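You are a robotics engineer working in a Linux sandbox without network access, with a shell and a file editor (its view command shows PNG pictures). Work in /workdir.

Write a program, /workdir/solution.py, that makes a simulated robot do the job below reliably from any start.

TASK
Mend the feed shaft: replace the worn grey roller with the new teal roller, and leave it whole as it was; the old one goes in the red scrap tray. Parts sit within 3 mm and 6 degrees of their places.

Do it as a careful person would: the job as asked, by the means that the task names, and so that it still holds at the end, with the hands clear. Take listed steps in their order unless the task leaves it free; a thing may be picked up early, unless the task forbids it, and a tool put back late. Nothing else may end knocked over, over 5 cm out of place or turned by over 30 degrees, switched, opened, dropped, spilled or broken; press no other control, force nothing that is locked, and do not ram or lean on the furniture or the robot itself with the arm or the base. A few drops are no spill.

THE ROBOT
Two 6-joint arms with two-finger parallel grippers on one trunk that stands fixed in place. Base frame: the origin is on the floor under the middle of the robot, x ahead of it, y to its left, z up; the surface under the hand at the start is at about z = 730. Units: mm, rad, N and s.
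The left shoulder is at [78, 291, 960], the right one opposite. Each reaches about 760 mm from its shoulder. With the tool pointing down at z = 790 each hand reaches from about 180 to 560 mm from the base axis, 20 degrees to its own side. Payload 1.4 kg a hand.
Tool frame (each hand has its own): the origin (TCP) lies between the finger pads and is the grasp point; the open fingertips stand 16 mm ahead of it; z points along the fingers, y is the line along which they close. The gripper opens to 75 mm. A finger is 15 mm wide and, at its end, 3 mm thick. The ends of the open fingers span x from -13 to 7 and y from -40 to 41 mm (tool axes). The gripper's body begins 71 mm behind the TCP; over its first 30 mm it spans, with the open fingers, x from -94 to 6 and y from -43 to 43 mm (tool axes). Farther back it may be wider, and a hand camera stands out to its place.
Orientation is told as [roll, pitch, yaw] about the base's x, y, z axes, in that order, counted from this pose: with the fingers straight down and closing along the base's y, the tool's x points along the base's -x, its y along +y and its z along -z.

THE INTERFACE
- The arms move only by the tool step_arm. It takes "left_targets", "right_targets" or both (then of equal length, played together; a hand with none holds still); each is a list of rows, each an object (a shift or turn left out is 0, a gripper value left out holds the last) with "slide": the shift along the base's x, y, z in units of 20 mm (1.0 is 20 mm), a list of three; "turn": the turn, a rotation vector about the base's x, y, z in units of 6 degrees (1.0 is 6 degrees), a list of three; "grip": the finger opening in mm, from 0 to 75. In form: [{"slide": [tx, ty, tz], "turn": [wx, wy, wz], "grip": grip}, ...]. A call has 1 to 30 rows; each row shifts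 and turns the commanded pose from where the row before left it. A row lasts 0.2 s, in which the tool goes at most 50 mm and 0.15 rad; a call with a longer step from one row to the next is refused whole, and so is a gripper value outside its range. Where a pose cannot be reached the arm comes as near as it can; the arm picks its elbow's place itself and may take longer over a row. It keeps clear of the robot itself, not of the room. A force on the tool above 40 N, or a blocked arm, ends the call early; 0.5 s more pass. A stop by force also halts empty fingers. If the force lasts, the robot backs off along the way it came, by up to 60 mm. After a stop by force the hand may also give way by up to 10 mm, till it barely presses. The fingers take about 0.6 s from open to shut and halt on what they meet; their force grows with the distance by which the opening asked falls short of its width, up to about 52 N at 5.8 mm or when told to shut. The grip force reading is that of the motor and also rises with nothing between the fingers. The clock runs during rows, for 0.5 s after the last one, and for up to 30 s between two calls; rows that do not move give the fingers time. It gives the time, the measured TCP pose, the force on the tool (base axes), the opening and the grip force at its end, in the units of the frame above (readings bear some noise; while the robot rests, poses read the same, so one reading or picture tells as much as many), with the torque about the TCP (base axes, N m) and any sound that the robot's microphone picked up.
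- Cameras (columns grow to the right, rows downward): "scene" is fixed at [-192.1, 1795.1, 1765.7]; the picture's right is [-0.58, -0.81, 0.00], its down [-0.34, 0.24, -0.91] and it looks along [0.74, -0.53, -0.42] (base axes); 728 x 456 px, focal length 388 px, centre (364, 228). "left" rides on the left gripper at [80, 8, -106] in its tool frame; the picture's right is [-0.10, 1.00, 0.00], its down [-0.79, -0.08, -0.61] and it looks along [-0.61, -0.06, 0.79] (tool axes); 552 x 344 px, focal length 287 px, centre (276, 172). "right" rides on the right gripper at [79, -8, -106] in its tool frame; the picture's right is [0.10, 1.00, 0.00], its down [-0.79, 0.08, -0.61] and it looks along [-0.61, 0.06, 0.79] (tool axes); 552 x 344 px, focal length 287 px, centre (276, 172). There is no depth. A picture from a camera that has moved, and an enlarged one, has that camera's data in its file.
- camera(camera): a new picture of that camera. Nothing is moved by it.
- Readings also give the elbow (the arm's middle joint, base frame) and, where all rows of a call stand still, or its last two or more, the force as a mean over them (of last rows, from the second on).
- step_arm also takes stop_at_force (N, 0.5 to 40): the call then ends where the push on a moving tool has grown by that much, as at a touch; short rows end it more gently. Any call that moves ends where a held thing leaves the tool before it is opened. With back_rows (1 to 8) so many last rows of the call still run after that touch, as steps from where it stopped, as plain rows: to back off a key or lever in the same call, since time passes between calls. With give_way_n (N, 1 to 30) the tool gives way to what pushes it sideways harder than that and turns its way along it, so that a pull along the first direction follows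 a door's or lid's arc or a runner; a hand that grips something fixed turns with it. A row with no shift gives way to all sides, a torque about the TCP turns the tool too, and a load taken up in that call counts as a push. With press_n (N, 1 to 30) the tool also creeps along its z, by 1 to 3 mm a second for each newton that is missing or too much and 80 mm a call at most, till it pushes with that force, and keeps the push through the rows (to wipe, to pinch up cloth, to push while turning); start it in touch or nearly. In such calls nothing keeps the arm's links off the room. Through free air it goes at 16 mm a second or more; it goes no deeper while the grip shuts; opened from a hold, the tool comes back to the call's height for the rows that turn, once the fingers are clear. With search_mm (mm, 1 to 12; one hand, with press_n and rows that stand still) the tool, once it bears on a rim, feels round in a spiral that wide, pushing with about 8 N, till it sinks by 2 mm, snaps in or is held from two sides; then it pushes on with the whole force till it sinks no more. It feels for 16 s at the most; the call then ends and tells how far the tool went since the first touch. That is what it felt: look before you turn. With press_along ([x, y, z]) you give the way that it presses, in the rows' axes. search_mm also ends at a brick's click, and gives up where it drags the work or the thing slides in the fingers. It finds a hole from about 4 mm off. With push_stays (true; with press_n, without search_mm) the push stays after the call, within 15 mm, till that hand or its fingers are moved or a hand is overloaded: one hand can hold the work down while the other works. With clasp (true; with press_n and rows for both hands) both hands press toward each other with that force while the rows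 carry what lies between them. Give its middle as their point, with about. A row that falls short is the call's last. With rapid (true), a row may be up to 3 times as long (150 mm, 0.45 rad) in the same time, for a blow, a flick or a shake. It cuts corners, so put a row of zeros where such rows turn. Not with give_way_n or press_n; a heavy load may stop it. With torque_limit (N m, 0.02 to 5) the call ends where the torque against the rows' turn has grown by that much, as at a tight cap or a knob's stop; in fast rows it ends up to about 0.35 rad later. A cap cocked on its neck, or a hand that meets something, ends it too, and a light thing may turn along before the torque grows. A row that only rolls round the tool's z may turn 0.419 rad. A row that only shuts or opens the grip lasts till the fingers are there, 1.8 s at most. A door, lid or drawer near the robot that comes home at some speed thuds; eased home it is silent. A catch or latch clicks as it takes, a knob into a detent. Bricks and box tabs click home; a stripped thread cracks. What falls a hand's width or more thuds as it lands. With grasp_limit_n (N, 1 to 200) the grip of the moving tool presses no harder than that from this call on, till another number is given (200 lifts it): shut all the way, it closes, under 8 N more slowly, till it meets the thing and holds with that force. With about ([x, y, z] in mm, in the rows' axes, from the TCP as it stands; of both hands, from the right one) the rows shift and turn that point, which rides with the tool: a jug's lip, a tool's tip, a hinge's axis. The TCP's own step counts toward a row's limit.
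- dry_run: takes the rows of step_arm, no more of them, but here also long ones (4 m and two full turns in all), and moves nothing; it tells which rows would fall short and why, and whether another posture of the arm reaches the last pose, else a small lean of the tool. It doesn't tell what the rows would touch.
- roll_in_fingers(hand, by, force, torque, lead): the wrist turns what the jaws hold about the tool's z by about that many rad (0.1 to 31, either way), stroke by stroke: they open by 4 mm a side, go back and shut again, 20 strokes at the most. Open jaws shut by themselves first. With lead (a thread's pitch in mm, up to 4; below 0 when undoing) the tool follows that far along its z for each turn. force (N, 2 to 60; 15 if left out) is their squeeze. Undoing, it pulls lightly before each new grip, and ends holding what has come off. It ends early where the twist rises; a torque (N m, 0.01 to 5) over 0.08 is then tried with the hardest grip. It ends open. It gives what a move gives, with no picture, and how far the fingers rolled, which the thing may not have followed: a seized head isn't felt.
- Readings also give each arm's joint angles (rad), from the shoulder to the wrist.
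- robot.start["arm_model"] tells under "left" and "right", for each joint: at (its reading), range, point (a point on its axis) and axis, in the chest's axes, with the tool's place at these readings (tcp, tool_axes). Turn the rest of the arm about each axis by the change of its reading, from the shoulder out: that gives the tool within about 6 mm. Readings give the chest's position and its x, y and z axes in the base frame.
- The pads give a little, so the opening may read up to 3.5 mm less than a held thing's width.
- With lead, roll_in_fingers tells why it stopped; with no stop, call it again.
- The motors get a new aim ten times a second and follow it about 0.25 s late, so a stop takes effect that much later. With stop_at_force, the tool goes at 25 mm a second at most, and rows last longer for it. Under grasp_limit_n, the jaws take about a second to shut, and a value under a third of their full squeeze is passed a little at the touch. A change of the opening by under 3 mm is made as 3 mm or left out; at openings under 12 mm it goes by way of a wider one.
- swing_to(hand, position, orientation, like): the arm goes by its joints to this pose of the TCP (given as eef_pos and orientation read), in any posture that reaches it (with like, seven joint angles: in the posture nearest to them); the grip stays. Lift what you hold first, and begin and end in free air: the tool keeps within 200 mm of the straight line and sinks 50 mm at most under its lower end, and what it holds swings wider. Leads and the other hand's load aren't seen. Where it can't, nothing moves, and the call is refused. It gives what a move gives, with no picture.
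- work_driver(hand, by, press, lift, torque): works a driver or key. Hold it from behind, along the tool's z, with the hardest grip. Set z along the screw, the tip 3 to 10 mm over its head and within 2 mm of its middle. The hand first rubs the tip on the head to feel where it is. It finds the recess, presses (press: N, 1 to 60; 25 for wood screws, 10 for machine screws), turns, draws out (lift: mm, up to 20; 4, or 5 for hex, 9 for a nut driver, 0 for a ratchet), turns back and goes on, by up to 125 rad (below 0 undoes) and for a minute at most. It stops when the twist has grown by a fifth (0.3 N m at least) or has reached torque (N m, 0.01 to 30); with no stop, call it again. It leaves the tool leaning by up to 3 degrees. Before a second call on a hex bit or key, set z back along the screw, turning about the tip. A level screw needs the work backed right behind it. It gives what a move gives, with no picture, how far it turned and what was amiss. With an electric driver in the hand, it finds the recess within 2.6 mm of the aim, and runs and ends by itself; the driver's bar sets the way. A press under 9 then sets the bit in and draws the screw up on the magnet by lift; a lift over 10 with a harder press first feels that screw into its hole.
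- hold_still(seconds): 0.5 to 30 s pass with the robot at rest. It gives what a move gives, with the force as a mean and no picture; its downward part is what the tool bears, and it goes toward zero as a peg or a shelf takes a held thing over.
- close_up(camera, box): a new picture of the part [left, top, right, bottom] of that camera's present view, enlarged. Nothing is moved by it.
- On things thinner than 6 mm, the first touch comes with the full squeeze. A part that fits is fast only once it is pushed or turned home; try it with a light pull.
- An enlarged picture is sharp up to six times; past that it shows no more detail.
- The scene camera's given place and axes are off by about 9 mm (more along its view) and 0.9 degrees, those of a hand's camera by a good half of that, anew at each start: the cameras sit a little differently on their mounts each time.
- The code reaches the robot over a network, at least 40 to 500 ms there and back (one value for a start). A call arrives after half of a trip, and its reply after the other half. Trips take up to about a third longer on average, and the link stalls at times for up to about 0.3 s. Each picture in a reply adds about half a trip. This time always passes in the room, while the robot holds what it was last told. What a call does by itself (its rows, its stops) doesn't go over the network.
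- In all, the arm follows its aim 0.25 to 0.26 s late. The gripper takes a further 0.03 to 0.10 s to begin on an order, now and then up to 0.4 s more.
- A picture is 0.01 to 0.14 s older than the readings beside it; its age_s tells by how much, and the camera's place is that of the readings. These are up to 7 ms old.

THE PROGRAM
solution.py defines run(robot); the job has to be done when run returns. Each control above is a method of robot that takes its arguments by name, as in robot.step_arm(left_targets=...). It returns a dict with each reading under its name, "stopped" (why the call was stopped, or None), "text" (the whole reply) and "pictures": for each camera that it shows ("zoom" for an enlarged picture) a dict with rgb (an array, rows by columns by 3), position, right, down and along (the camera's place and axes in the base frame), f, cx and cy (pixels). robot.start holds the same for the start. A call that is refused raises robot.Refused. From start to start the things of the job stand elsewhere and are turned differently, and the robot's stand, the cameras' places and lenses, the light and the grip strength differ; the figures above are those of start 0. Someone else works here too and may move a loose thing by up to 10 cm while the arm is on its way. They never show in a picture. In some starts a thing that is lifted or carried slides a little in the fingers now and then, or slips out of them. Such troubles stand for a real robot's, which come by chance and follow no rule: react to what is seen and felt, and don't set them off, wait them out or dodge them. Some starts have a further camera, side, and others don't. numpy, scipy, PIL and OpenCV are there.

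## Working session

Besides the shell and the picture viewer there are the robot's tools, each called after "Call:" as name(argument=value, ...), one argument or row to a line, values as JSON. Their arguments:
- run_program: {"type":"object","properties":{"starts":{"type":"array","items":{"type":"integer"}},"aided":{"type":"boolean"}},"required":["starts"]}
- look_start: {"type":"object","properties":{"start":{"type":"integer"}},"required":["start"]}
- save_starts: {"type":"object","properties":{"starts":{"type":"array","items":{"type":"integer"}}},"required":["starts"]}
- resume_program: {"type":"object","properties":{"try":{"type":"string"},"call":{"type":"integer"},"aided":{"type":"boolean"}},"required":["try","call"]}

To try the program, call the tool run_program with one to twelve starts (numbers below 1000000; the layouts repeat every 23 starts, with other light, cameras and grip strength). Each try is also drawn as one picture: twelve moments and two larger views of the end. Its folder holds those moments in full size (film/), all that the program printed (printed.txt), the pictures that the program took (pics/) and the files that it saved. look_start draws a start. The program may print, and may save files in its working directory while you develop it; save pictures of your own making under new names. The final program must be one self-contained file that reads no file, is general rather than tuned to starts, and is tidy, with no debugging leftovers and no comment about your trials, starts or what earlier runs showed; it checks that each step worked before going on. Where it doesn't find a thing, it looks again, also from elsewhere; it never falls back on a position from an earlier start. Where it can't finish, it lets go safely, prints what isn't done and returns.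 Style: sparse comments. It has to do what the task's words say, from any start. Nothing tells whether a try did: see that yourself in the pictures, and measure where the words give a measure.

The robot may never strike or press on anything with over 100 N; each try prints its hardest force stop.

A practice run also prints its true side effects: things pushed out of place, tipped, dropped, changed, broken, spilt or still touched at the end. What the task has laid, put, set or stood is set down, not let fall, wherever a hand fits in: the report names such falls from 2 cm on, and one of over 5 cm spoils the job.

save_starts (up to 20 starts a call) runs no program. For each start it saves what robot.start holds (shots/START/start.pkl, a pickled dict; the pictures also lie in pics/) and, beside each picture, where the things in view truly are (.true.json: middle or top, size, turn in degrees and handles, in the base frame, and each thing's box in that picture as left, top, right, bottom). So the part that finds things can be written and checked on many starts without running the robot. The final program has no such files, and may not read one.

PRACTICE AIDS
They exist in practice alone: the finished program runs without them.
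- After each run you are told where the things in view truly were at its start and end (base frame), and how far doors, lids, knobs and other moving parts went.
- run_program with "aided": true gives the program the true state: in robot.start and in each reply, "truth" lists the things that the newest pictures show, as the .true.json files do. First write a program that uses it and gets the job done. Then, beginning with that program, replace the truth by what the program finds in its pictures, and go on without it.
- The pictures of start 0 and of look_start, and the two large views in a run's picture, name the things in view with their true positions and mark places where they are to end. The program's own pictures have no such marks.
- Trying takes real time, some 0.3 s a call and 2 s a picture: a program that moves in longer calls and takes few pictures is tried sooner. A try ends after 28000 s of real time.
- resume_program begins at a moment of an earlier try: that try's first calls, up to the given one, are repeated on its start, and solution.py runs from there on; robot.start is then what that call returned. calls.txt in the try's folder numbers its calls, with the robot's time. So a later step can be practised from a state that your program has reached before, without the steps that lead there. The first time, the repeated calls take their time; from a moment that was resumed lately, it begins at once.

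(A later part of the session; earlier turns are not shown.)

```bash
cd /workdir && cat build.sh && wc -l src/*.py && ls runs | tail -5
```

```text
#!/bin/bash
# usage: build.sh [extra files appended]
cd /workdir
python3 - "$@" <<'PY'
import sys,glob
parts=[open(f).read().strip('\n') for f in sorted(glob.glob('src/*.py'))]
open('lib.py','w').write('\n\n\n'.join(parts)+'\n')
open('solution.py','w').write('\n\n\n'.join(parts+[open(f).read().strip('\n') for f in sys.argv[1:]])+'\n')
PY
python3 -c "import solution"
  178 src/a_base.py
  224 src/b_shapes.py
  438 src/c_sight.py
  227 src/d_hand.py
  257 src/e_cell.py
  239 src/f_plan.py
  439 src/g_job.py
 2002 total
051_start63
051_start64
051_start65
051_start71
051_start74
```

```bash
cd /workdir && cat src/g_job.py
```

```text
class Job(Planner):
    def __init__(self, robot):
        super().__init__(robot)
        self.watched = self.askew = False

    @staticmethod
    def fit_load(hand, view, start):
        """The load may slide between the pads; it is taken to have swung there only where that is plain."""
        spread = (3, 3, 0.001, 0.03 if hand.load.flatted else 0.001)
        steady = fit([view], hand.load.solids, start, spread)
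        swung = fit([view], hand.load.solids, steady.pose, spread, hinge=hand.pose.R[:, 1])
        angle, gain = norm(swung.pose.axis - steady.pose.axis), swung.evidence - steady.evidence
        return swung if angle > rad(4) and gain > 0.08 * steady.count else steady

    def see_load(self, hand):
        """Measures how the load sits in the fingers."""
        part, tool = hand.load, hand.pose
        view = hand.look((tool * hand.seen)(part.middle), 80)
        best, most = tool * hand.seen, 0
        for turn, reach in [(0, 5)] + [(turn, 20) for turn in range(-40, 41, 8)]:
            pose = tool * Pose(TIP / 2, spin([0, rad(turn), 0])) * Pose(-TIP / 2) * hand.seen
            shifts = grid((reach, 0.7), (0.7, 0.7), (reach, 0.7)) @ tool.R.T
            found = self.fit_load(hand, view, pose + shifts[match(view, part.solids, pose, shifts).argmax()])
            moved = norm(found.pose(part.middle) - tool(hand.seen(part.middle)))
            evidence = found.evidence - found.count * (0.1 + moved / 100 + abs(turn) / 300)
            if evidence > most and (moved < 6 or colour_share(view, part.solids, found.pose)[0] > 0.5):
                best, most = found.pose, evidence
                if reach == 5 and found.quality > 0.55:
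                    break
        hand.seen = hand.held = tool.inv * best

    def sight(self, hand, part):
        """Updates the pose of a loose part from close by, and tells whether it is still there."""
        place = self.places[part]
        view = hand.look(place(part.middle), 100)
        turn = 0.1 if part.flatted or abs(place.axis[2]) < 0.9 else 0.001
        found = track(view, part.solids, place, 22, (8, 1.5, 0.002, turn))
        if found and norm(found.p - place.p) < (8 if part is GEAR else 15):
            self.places[part] = found.turned(tooth_phase(view, found)) if part is GEAR and stands(found) else found
        else:
            self.lose(part, (found or place)(part.middle))
        return part in self.places

    def pick(self, hand, part, grasp):
        hand.grip(grasp.width + OPENING)
        hand.travel(self.places[part] * grasp.tool + 45 * UP)
        if not self.sight(hand, part):
            raise Trouble(f"the {part.name} isn't where it was")
        place = self.places[part]
        tool = place * grasp.tool
        self.lose(part, place(part.middle))
        hand.move(tool + 32 * UP, step=12)
        hand.approach(tool, 10 * UP)
        hand.close_on(part, place, grasp.width)
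        hand.move(tool + 40 * UP, step=12)
        self.see_load(hand)

    def lower(self, hand, place, clearance):
        """Lowers the load from a clearance above the place, and lets go once it bears on something."""
        part, axes = hand.load, hand.carrying(place).R
        hand.travel(hand.carrying(place) + (clearance + 20) * UP)
        self.see_load(hand)
        if not stands(place):
            place = part.resting(part.foot(place), axes @ hand.held.R)
        hand.move(hand.carrying(place) + clearance * UP, step=5)
        if hand.touch_down(hand.carrying(place)) > 14:
            self.avoided.append(place(part.middle))
            raise Trouble(f"something is in the way of the {part.name}")
        self.places[part] = part.resting(part.foot(hand.pose * hand.held), settled(part, place.R))
        hand.grip(hand.gap + OPENING)
        hand.move(hand.pose + 48 * UP, step=15)

    def set_down(self, hand, place):
        part = hand.load
        self.lower(hand, place, 12)
        key_unsure = part is GEAR and WORN not in self.stack
        if key_unsure or not (stands(place) and self.sight(hand, part)):
            self.lose(part, place(part.middle))
            self.find(part)

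    def park(self, hand):
        part = hand.load
        for pitch in all_release_pitches(part, hand.held) + [rad(25)]:
            for place in self.landings(hand, part, hand.held, hand.gap, pitch, self.spots(part)):
                return self.set_down(hand, place)
        raise Trouble(f"there is no room for the {part.name}")

    def fetch(self, part):
        """Picks a part up in a way that suits where it belongs, standing it elsewhere first if need be."""
        for _ in range(5):
            taker = self.taker(part, self.places[part], self.suiting(part))
            if taker:
                hand, grasp, self.places[part] = taker
                self.pick(hand, part, grasp)
                return hand
            hand, grasp, place = self.plan_relay(part)
            self.pick(hand, part, grasp)
            self.set_down(hand, place)
        raise Trouble(f"the {part.name} can't be taken the right way round")

    def hold_stand(self, hand):
        """Brings the shut fingertips onto the stand's foot and returns their pose."""
        tool = self.holding_pose(hand)
        way = heading(bearing(tool.axis))
        hand.grip(0)
        hand.travel(tool + (90 * UP - 60 * way), alone=False)
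        hand.approach(tool + 3 * UP, 8 * UP - 12 * way, 2)
        for force in (5, 15):
            hand.move(tool, push=-force * UP, step=5, learn=0)
        return tool

    def free_stand(self, hand, tool):
        way = heading(bearing(tool.axis))
        hand.move(tool + 3 * UP, step=5)
        hand.move(tool + (10 * UP - 15 * way), tool + (90 * UP - 90 * way))
        hand.grip(75)
        hand.withdraw()

    def pull_cap(self, hand, holding):
        tool = hand.pose
        for force in range(4, 56, 3):
            if force % 9 == 4 and hand.other.force[2] < 28:
                hand.other.move(holding, push=-(24 + force / 2) * UP, step=5, learn=0)
            hand.move(tool + force / 6 * UP, push=force * UP, step=3, learn=0, rest=2)
            if hand.pose.p[2] - tool.p[2] > 12:
                return self.sounds.append("pop")
        raise Trouble("the cap doesn't come off")

    def reach_for(self, part):
        """Brings the left hand's open fingers up to the topmost part on the shaft, and returns their grasp."""
        for hand, grasp in self.shaft_grasps(part, [self.left]):
            hand.grip(grasp.width + OPENING)
            tool = self.seat(part) * grasp.tool
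            hand.travel(tool - 50 * heading(facing(tool)))
            self.sight_stand(hand)
            return grasp
        raise Trouble("the shaft is out of reach")

    def take_hold(self, part, grasp):
        tool = self.seat(part) * grasp.tool
        self.left.approach(tool, -12 * heading(facing(tool)))
        self.left.close_on(part, self.seat(part), grasp.width)
        self.stack.pop()

    def take_off(self, part):
        """Lifts the topmost part off the shaft with the left hand; for the cap, the right one holds the stand down."""
        hand, grasp = self.left, self.reach_for(part)
        if part is CAP:
            holding = self.hold_stand(hand.other)
            self.sight_stand(hand)
            self.take_hold(part, grasp)
            self.pull_cap(hand, holding)
            hand.move(hand.carrying(self.seat(part, SHAFT_TOP + 35)), step=10)
            self.free_stand(hand.other, holding)
        else:
            self.take_hold(part, grasp)
            hand.slide(hand.carrying(self.seat(part, SHAFT_TOP + 12)))
            hand.move(hand.carrying(self.seat(part, SHAFT_TOP + 35)), step=10)
        return hand

    def scrap(self, hand):
        self.see_load(hand)
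        self.lower(hand, self.landing_in_tray(hand), 34)
        self.find_tray(hand)

    @property
    def scrapped(self):
        return (WORN in self.places and self.tray is not None
                and norm((self.places[WORN](WORN.middle) - self.tray)[:2]) < 50)

    def load_on_stand(self, hand):
        return self.stand.inv * hand.pose * hand.held

    def correction(self, view, part, place):
        """What puts a camera right against the stand; the part at its place hides some of that."""
        view, shape = view.without(place(part.corners)), assembly(self.stack)
        found = fit([view], shape, hunt(view, shape, self.stand, 6), (2, 1, 0.004, 0.002), prior=self.stand)
        if found.quality < 0.3:
            raise Trouble("the shaft isn't where it was")
        return self.stand * found.pose.inv

    def gauge(self, hand):
        """Measures where the load is beside the shaft's tip, with both cameras."""
        part, place = hand.load, hand.pose * hand.seen
        view = hand.look(place.p - 20 * UP, 150)
        correction = self.correction(view, part, place)
        place = correction * place
        if self.watched:
            side_view = hand.other.look(self.stand(75 * UP), 175)
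            side_view.camera = self.correction(side_view, part, place) * side_view.camera
            place = cross_check(correction(view.camera.p), side_view, part, place)
        hand.held = Pose(hand.pose.inv(place.p), hand.seen.R)

    def align(self, hand, turn):
        """Brings the load's bore over the shaft's tip."""
        def above(height):
            return hand.carrying(self.seat(hand.load, SHAFT_TOP + height).turned(turn))

        hand.move(hand.pose + UP * max(SHAFT_TOP + 8 - self.load_on_stand(hand).p[2], 0), above(14), step=5)
        self.see_load(hand)
        hand.move(above(9), step=4)
        self.gauge(hand)
        for _ in range(4):
            hand.approach(above(4), 8 * UP, tries=1)
            self.gauge(hand)
            off = self.load_on_stand(hand)
            if norm(off.p[:2]) < 1.7 and norm(off.axis[:2]) < 0.035:
                return

    def threaded(self, hand):
        """Whether the shaft is in the load's bore; the cap goes on so little that only sight can tell."""
        if hand.load is CAP:
            self.gauge(hand)
        aside, height = (3, CAP.seat + 4.5) if hand.load is CAP else (8, THREADED)
        off = self.load_on_stand(hand).p
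        return norm(off[:2]) < aside and off[2] < height

    def feel_on(self, hand):
        """Pushes the load onto the shaft's tip, lightly at first, and feels round for it if it stays on top."""
        for force, search in ((4, {}), (7, {}), (5, {"search_mm": 3.5})):
            if self.load_on_stand(hand).p[2] > THREADED:
                hand.feel_down(force, 0 if search else 20, **search)

    def ease_on(self, hand):
        """Lowers the cap bit by bit and shifts it where it rests, since a sudden drop would jolt the gear round."""
        aside, stops = 0 * UP, 0
        for _ in range(14):
            height = self.load_on_stand(hand).p[2]
            if height < CAP.seat + 2.5:
                return
            hand.move(hand.carrying(self.seat(CAP, height - 2.2)) + aside, step=0.7, learn=0)
            if self.load_on_stand(hand).p[2] > height - 0.7:
                stops += 1
                aside = 0.8 * np.sqrt(stops) * heading(2.4 * stops)

    def thread(self, hand):
        part = hand.load
        for turn in (0, 0, 0) + (11, -11, 22, -22) * part.keyed:
            self.align(hand, rad(turn))
            (self.ease_on if part is CAP else self.feel_on)(hand)
            if self.threaded(hand):
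                return
        raise Trouble(f"the {part.name} doesn't go onto the shaft")

    def push_cap(self, hand, tool, most):
        """Pushes ever harder till the cap snaps home, then works it round in case it is down but cocked."""
        pushes = [(force, 0 * UP) for force in range(4, most + 1, 4)]
        pushes += [(12, 3 * heading(facing(tool) + way)) for way in rad([0, 90, 180, 270, 0])]
        for force, aside in pushes:
            if not self.cap_fast and hand.pose.p[2] > tool.p[2] - 18:
                hand.move(tool + (aside - force / 8 * UP), push=-force * UP, step=3, learn=0, rest=2)
        for _ in range(2):
            hand.move(hand.pose + 2 * UP, step=3, learn=0)

    def sink(self, hand):
        """Lowers a threaded load to its seat; where it binds, a lighter grip lets it line up with the shaft."""
        for attempt in range(4):
            depth = self.load_on_stand(hand).p[2] - hand.load.seat
            if depth < 3:
                return
            if attempt == 1:
                hand.squeeze(8)
            elif attempt:
                hand.rock(hand.carrying(self.seat(hand.load, hand.load.seat + depth + 2)), UP, rad(3))
            hand.feel_down(5 + attempt, depth)

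    @staticmethod
    def back_off(hand):
        hand.grip(hand.gap + OPENING)
        hand.move(hand.pose + 7 * UP, hand.pose + (7 * UP - 50 * heading(facing(hand.pose))), step=15)

    def leave_on_shaft(self, hand):
        """Seats a threaded load, lets go, backs away and looks whether it sits as it should."""
        part = hand.load
        if part is CAP:
            self.push_cap(hand, hand.carrying(self.seat(part)), 24)
        else:
            self.sink(hand)
        self.lose(part, self.stand.p)
        self.back_off(hand)
        if not self.seated(self.sight_stand(hand), part):
            raise Trouble(f"the {part.name} isn't on its seat")
        self.stack.append(part)

    def watch(self, hand, lookout):
        try:
            hand.travel(lookout, alone=False)
        except Trouble:
            return False
        self.sight_stand(hand)
        return True

    def put_on(self, hand):
        tools = [hand.carrying(self.seat(hand.load, height)) for height in (SHAFT_TOP + 28, SHAFT_TOP, hand.load.seat)]
        hand.travel(tools[0])
        hand.other.grip(75)
        lookouts = islice(self.lookouts(hand, tools, hand.gap + OPENING), 3)
        self.watched = any(self.watch(hand.other, lookout) for lookout in lookouts)
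        if not self.watched:
            hand.other.withdraw()
        self.thread(hand)
        self.leave_on_shaft(hand)

    def true_up(self):
        """Turns the new roller back, and with it what rests on it, if it has turned within its key's play."""
        for tries_left in range(3 * (self.setbacks < 6), -1, -1):
            turn = np.mean([self.flat_turn(view, NEW) for view in self.find_stand()])
            self.askew = abs(turn) > rad(4)
            if not (self.askew and tries_left):
                return
            hand, grasp = self.left, self.reach_for(NEW)
            tool = self.seat(NEW).turned(turn) * grasp.tool
            hand.approach(tool, -12 * heading(facing(tool)))
            hand.squeeze(20)
            hand.move(self.stand.turned(-turn) * self.stand.inv * hand.pose, step=2, learn=0)
            self.back_off(hand)

    def press_on_top(self):
        hand, top = self.left, (CAP.seat + CAP.length + 2) * UP
        yaw = hand.yaw_to(self.stand.p)
        above = self.stand(top + 50 * UP)
        pitch = next((pitch for pitch in rad([15, 22, 30]) if hand.arm.reaches(tip_at(above, yaw, pitch))), rad(36))
        hand.travel(tip_at(self.stand(top + 25 * UP), yaw, pitch) - 25 * heading(yaw))
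        hand.grip(0)
        self.sight_stand(hand)
        tool = tip_at(self.stand(top), yaw, pitch) + 0.5 * heading(yaw)
        hand.approach(tool + 3 * UP, 9 * UP)
        self.push_cap(hand, tool, 36)
        hand.move(tool + 2 * UP, tool + 25 * UP, step=5)
        hand.grip(75)

    def press_by_sides(self):
        self.take_hold(CAP, self.reach_for(CAP))
        self.leave_on_shaft(self.left)

    def fasten_cap(self):
        for press in (self.press_on_top, self.press_by_sides) * 2:
            if not self.cap_fast:
                press()
        if not self.cap_fast:
            self.take_off(CAP)
            raise Trouble("the cap doesn't snap home")

    def retreat(self, hand):
        """Gets the hand clear of whatever it was at; a load on the shaft stays there."""
        if hand.lost_load:
            self.lose(hand.load, hand.pose.p)
            hand.load = None
        if hand.load and (self.cap_fast if hand.load is CAP else self.threaded(hand)):
            self.leave_on_shaft(hand)
        tool = hand.pose
        if not hand.load and self.stand and norm((tool.p - self.stand.p)[:2]) < 45 and tool.p[2] < TABLE + 145:
            way = unit(tool.axis * [1, 1, 0])
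            hand.move(tool + 4 * UP, tool + (10 * UP - 55 * way), tool + (60 * UP - 100 * way), step=8, learn=0)
        hand.move(hand.pose + UP * max(TABLE + 185 - hand.pose.p[2], 0), step=15, learn=0)
        if not hand.load:
            hand.grip(75)

    def recover(self):
        for hand in self.hands:
            self.retreat(hand)
        if self.table:
            self.find_stand()
            for hand in self.hands:
                if hand.load:
                    self.park(hand)

    def step(self):
        """Does the next thing, and tells whether the job is done."""
        if not self.table:
            self.survey()
        elif lost := [part for part in [WORN] + MENDED if self.is_lost(part)]:
            self.find(lost[0])
        elif WORN in self.stack[:-1]:
            self.park(self.take_off(self.stack[-1]))
        elif not self.scrapped:
            self.find_tray(self.left)
            self.scrap(self.take_off(WORN) if WORN in self.stack else self.fetch(WORN))
        elif self.stack != MENDED:
            part = MENDED[len(self.stack)]
            if part is GEAR:
                self.true_up()
            self.put_on(self.fetch(part))
        elif not self.cap_fast:
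            self.fasten_cap()
        else:
            return self.check()
        return False

    def check(self):
        """A last look at the shaft and the tray."""
        self.true_up()
        tray = self.tray
        self.find_tray(self.left)
        if norm(self.tray - tray) > 15:
            self.lose(WORN, self.tray)
        return self.scrapped

    def left_undone(self):
        if not self.scrapped:
            yield "the worn roller isn't in the scrap tray"
        for part in MENDED:
            if part not in self.stack:
                yield f"the {part.name} isn't on the shaft"
        if CAP in self.stack and not self.cap_fast:
            yield "the cap isn't pressed home"
        if self.askew:
            yield "the new roller isn't in line with the shaft's flat"

    def work(self):
        troubled = False
        while self.setbacks < 12:
            try:
                if troubled:
                    self.recover()
                troubled = False
                if self.step():
                    return
            except (Trouble, ValueError) as trouble:
                print("Setback:", trouble)
                self.setbacks += 1
                troubled = True

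    def finish(self):
        """Puts down whatever is still held and takes the hands clear."""
        for action, hand in product((self.retreat, self.park) * 3 + (Hand.withdraw,), self.hands):
            try:
                if hand.load or action != self.park:
                    action(hand)
            except (Trouble, ValueError) as trouble:
                print("Setback:", trouble)


def run(robot):
    job = Job(robot)
    job.work()
    job.finish()
    undone = list(job.left_undone())
    print("Not done: " + "; ".join(undone) if undone else "Done: the shaft is mended and the worn roller scrapped.")
```

```bash
cd /workdir && cat src/f_plan.py
```

```text
OPENING = 20  # how much wider than a part the fingers open

# the tool's pose in the part's frame, the part's width there, and a penalty for being off square
Grasp = namedtuple("Grasp", "tool width skew")


def grasps(part):
    """The ways of holding an upright part by its sides."""
    radius, flat = part.body.radius, part.body.flat

    def grasp(yaw, width, centre=0.0, skew=0.0):
        return Grasp(tip_at([centre, 0, part.hold] - 3 * heading(yaw), yaw, part.pitch), width, skew)

    if not part.flatted:
        return [grasp(rad(yaw), 2 * radius) for yaw in (range(15, 360, 30) if part.keyed else range(0, 360, 10))]
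    return ([grasp(rad(end + skew), 2 * radius, skew=rad(abs(skew)) / 4)
             for end in (0, 180) for skew in (-22, -11, 0, 11, 22)]
            + [grasp(rad(yaw), radius + flat, (flat - radius) / 2) for yaw in (-90, 90)])


def loose_grasps(part, place):
    """The ways of taking a part by its sides or ends however it lies, with the fingertips just clear of the surface."""
    floor, middle = part.foot(place)[2], UP * (part.body.low + part.body.high) / 2
    lean = bearing(place.axis if abs(place.axis[2]) < 0.99 else place.R[:, 0])
    for yaw, pitch in product(lean + rad(np.arange(0, 360, 10)), rad([52, 45, 36, 25, 10, -10, -25])):
        axes = attitude(yaw, pitch)
        across = axes[:, 1] @ place.R
        if not 0.1 < abs(across[2]) < 0.995:
            extent = (part.corners - middle) @ across
            tool = Pose(place(middle + across * (extent.max() + extent.min()) / 2) - 9 * axes[:, 2], axes)
            tool += UP * max(floor + 2.5 - tool([TIP, TIP * [-1, 1, 1]])[:, 2].min(), 0)
            on_corner = part.flatted and 0.38 < abs(across[0]) < 0.99
            yield Grasp(place.inv * tool, np.ptp(extent), min(3 * abs(across[2]), 0.5) + 0.6 * on_corner)


def release_pitches(part, held, standing):
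    """Tool pitches at which a part that is let go ends standing, or else on its side, as (its lean, pitch)."""
    if abs(held.axis[1]) > 0.7:
        return [] if standing else [(0, rad(25)), (0, rad(10))]
    level, options = np.arctan2(-held.axis[0], -held.axis[2]), set()
    turns, leeway = ((0, 180)[:1 + part.reversible], 25) if standing else ((-90, 90), 7 if part is GEAR else 18)
    for best, (low, high) in product(wrap(level + rad(turns)), rad([(-38, 56), (-32, 50), (-26, 44), (-20, 38)])):
        options.add((abs(best - np.clip(best, low, high)), np.clip(best, low, high)))
    return sorted(option for option in options if option[0] < rad(leeway))


def all_release_pitches(part, held):
    return [pitch for standing in (True, False) for _, pitch in release_pitches(part, held, standing)]


def facing(tool):
    """The yaw of a tool pose."""
    return bearing(tool.R[:, 1]) - np.pi / 2


def strain(hand, tool, lean=0.0):
    """How far a tool pose is turned from the arm's easiest yaw."""
    return abs(wrap(facing(tool) - hand.yaw_to(tool.p) - lean))


def stretch(hand, spots, yaws, pitch):
    """How far tool poses at these spots and yaws lie outside the arm's comfortable range."""
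    ways = np.stack([np.cos(yaws), np.sin(yaws)], -1)
    wrist, camera = (spots[:, None, :2] + ways * (attitude(0, pitch) @ point)[0] for point in (WRIST, CAMERA))
    away = norm(wrist - hand.shoulder[:2])
    return np.max([away - 480 - 130 * min(pitch, 0), 240 - away, 240 - camera[..., 0], 0 * away], 0) / 40


def settled(part, axes):
    """How a part comes to rest when it is let go so turned."""
    if part.reversible and axes[2, 2] < 0:
        axes = axes * [1, -1, -1]
    return swing(axes[:, 2], UP) @ axes if axes[2, 2] > 0.7 else axes


class Planner(Cell):
    def touches(self, points, margin, part=None):
        """Which points come within a margin of the loose things other than a part."""
        hit = self.over_tray(points, 8 + margin) & (points[:, 2] < TABLE + 38) & (part is not WORN)
        for other, place in self.places.items():
            if other is not part:
                near = norm((points - place(other.middle))[:, :2]) < other.body.radius + margin
                hit |= near & (points[:, 2] < place(other.corners)[:, 2].max() + 4 + margin)
        return hit

    def fits(self, hand, tool, gap, part, landing=False):
        """Whether the hand can come down to a pose and touch nothing but the part; a landing needs more room."""
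        if strain(hand, tool) > rad(80) or norm((tool.p - hand.other.home.p)[:2]) < 225:
            return False
        points, margin = tool(gripper_points(round(gap))), max(7 - 2 * self.setbacks, 1) + 5 * landing
        height = points[:, 2] - TABLE
        apart = norm((points - self.stand.p)[:, :2]) - margin
        hit = (height < -4) | (apart < 22) & (height < 140 + margin) | (apart < 46) & (height < 20 + margin)
        hit |= self.touches(points, margin, part) & ~(self.over_tray(points, -12) & self.over_tray(tool.p[None], -12))
        room, board = self.table.at(points)
        if landing:
            hit |= (room < 4) & (board > -24) & (height < BOARD) | self.unknown_ground(points)
            hit |= self.table.foreign[self.table.index(points)] & (height < 38)
        else:
            hit |= (board > 0) & (height < BOARD - 3 - self.setbacks)
            hit |= self.unknown_ground(points) & (norm(points[:, :2]) > norm(tool.p[:2]) + 70)
        return (not hit.any() and hand.arm.reaches(tool, 0.14 if landing else 0.1)
                and hand.arm.reaches(tool + 60 * UP, 0.09 if landing else 0.05))

    def spots(self, part):
        """Free places on the table or the board, the handiest first."""
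        spots = self.stand.p + grid((260, 14), (420, 14), (0, 1))
        room, board = self.table.at(spots)
        spots[:, 2] = TABLE + BOARD * (board > 0)
        room, apart = np.maximum(room, board - 4), norm(spots - self.stand.p)
        good = (room > part.body.radius + 16) & (apart > 88) & ~self.over_tray(spots, 35)
        good &= (norm(spots[:, :2]) < norm(self.stand.p[:2]) + 40) | (board > 0)
        for other, place in self.places.items():
            if other is not part:
                good &= norm((spots - place(other.middle))[:, :2]) > max(56 - 4 * self.setbacks, 44)
        for point in self.avoided:
            good &= norm((spots - point)[:, :2]) > 45
        cost = apart - 3 * np.minimum(room, 50) - np.minimum(self.table.inland[self.table.index(spots)], 125)
        cost += 0.3 * np.abs(norm((spots - self.left.shoulder)[:, :2]) - 450)
        return spots[good][np.argsort(cost[good])]

    def landings(self, hand, part, held, gap, pitch, spots):
        """Poses at which the hand, so pitched, can let go of a part that sits thus in its fingers."""
        options = sorted(product(range(len(spots)), range(-60, 61, 10)), key=lambda pair: pair[0] + pair[1] ** 2 / 50)
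        for index, turn in options:
            spot = spots[index]
            place = part.resting(spot, attitude(hand.yaw_to(spot) + rad(turn), pitch) @ held.R)
            if self.fits(hand, place * held.inv, gap + OPENING, part, landing=len(spots) > 1):
                yield place

    def landing_in_tray(self, hand):
        for pitch in all_release_pitches(WORN, hand.held):
            for place in self.landings(hand, WORN, hand.held, hand.gap, pitch, [self.tray]):
                return place
        raise Trouble("the tray is out of reach")

    def shaft_grasps(self, part, hands):
        """The hands and grasps that suit a part on the shaft, the easiest first."""
        options = []
        for hand, grasp in product(hands, grasps(part)):
            lean = -np.sign(hand.shoulder[1]) * rad(10 + 15 * self.variation)
            options.append((strain(hand, self.seat(part) * grasp.tool, lean) + grasp.skew, hand, grasp))
        for cost, hand, grasp in sorted(options, key=lambda option: option[0]):
            tools = [self.seat(part, height) * grasp.tool for height in (part.seat, SHAFT_TOP + 30)]
            tools.append(tools[0] - 50 * heading(facing(tools[0])))
            if cost < rad(52) and all(hand.arm.reaches(tool) for tool in tools):
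                yield hand, grasp

    def suiting(self, part):
        """The hands and grasps with which a part may go on to where it belongs."""
        if part is WORN:
            return [(self.left, grasp) for grasp in grasps(part)]
        return list(self.shaft_grasps(part, self.hands if part is NEW else [self.left]))

    def taker(self, part, place, suiting, limit=70):
        """The first of these hands and grasps that can take the part where it stands, and the part's pose."""
        options = [(hand, grasp, place) for hand, grasp in suiting if stands(place)]
        if not part.keyed:
            options = [(hand, grasp, upright(place.p, place.yaw + rad(turn)))
                       for hand, grasp, _ in options[:1] for turn in sorted(range(-180, 180, 10), key=abs)]
        for most, (hand, grasp, place) in product((40, limit), options):
            tool = place * grasp.tool
            if strain(hand, tool) < rad(most) and self.fits(hand, tool, grasp.width + OPENING, part):
                return hand, grasp, place
        return None

    def next_effort(self, part, axes, suiting, spots, yaws):
        """How awkward the next grasp is after letting go at each spot and yaw; axes is the part's turn at yaw zero."""
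        standing = axes[2, 2] > 0.7
        if not standing:
            ways = [(hand, yaws + bearing(-end * axes[:, 2]), 0)
                    for hand in self.hands for end in (1, -1)[:1 + part.reversible]]
        elif part.keyed:
            ways = [(hand, yaws + facing(Pose(R=axes) * grasp.tool), grasp.skew) for hand, grasp in suiting]
        else:
            ways = [(self.left, 0 * yaws + self.left.yaw_to(spots)[:, None], 0)]
        return np.min([wrap(yaw - hand.yaw_to(spots)[:, None]) ** 2 + skew
                       + stretch(hand, spots, yaw, part.pitch if standing else rad(45)) for hand, yaw, skew in ways], 0)

    def relays(self, part, source, suiting, standing):
        """The ways to move a part and leave it standing, or else lying, as (hand, grasp, landing), easiest first."""
        spots, turns, options = self.spots(part), rad(np.arange(-70, 71, 10)), []
        spots = np.vstack([spots[:30:2], spots[30::3]])
        awkward = np.linspace(0, 0.4, len(spots))[:, None] + 0.5 * turns ** 2
        for hand, grasp in product(self.hands, loose_grasps(part, source)):
            tool, pitches = source * grasp.tool, release_pitches(part, grasp.tool.inv, standing)
            if not pitches or not self.fits(hand, tool, grasp.width + OPENING, part):
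                continue
            effort = 0.5 * strain(hand, tool) ** 2 + 0.2 * abs(tool.axis[2] + 0.8) + grasp.skew + awkward
            yaws = hand.yaw_to(spots)[:, None] + turns
            for lean, pitch in pitches:
                axes = settled(part, attitude(0, pitch) @ grasp.tool.inv.R)
                costs = effort + 2 * (lean + stretch(hand, spots, yaws, pitch))
                costs += self.next_effort(part, axes, suiting, spots, yaws)
                options += [(row.min(), hand, grasp, spot, yaw[row.argmin()], pitch)
                            for row, spot, yaw in zip(costs, spots, yaws)]
        for _, hand, grasp, spot, yaw, pitch in sorted(options, key=lambda option: option[0])[:6000]:
            place = part.resting(spot, attitude(yaw, pitch) @ grasp.tool.inv.R)
            if self.fits(hand, place * grasp.tool, grasp.width + OPENING, part, landing=True):
                yield hand, grasp, place

    def plan_relay(self, part):
        """A hand, grasp and landing after which the part can be taken where it belongs, or at least be stood up."""
        source, suiting = self.places[part], self.suiting(part)
        for standing in (True, False):
            first, tried = None, [source]
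            for hand, grasp, place in islice(self.relays(part, source, suiting, standing), 400):
                rest = part.resting(part.foot(place), settled(part, place.R))
                if len(tried) > 30 or any(alike(rest, other, 25, 0.15) for other in tried):
                    continue
                if self.taker(part, rest, suiting, 55) if standing else any(self.relays(part, rest, suiting, True)):
                    return hand, grasp, place
                first, tried = first or (hand, grasp, place), tried + [rest]
            if first:
                return first
        raise Trouble(f"the {part.name} is out of reach")

    def holding_pose(self, hand):
        """Where the hand's shut fingertips press on the stand's foot from the side."""
        for turn, pitch in product((0, 12, -10, 24, 36), (55, 45)):
            yaw = hand.yaw_to(self.stand.p) + rad(turn)
            axes = attitude(yaw, rad(pitch), rad(-90))
            tool = Pose(self.stand.p + (BASE_TOP + 2) * UP - 19 * heading(yaw) - 16 * axes[:, 2], axes)
            points = tool(gripper_points(0)) - 12 * heading(yaw)
            if hand.arm.reaches(tool, 0.05) and not self.touches(points, 8).any():
                return tool
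        raise Trouble("the stand can't be held down")

    def lookouts(self, hand, tools, gap):
        """Poses from which the other hand sees the shaft's tip from the side, clear of this one at these poses."""
        taken = KDTree(np.vstack([tool(gripper_points(round(gap))) for tool in tools]))
        links, arm = KDTree(np.vstack([hand.arm.skeleton(tool) for tool in tools])), hand.other.arm
        for distance, spread, pitch in product((310, 350, 400), (75, 65, 85, 55, 100, 45), (28, 22, 38, 14)):
            yaw = facing(tools[0]) + np.sign(hand.shoulder[1]) * rad(spread)
            pose = looking_at(self.stand.p + 75 * UP, distance, yaw, rad(pitch), rad(40))
            points = pose(gripper_points(75))
            if (taken.query(points)[0].min() > 25 and self.clear_above(points) and arm.reaches(pose, 0.05)
                    and links.query(arm.skeleton(pose))[0].min() > 125):
                yield pose
```

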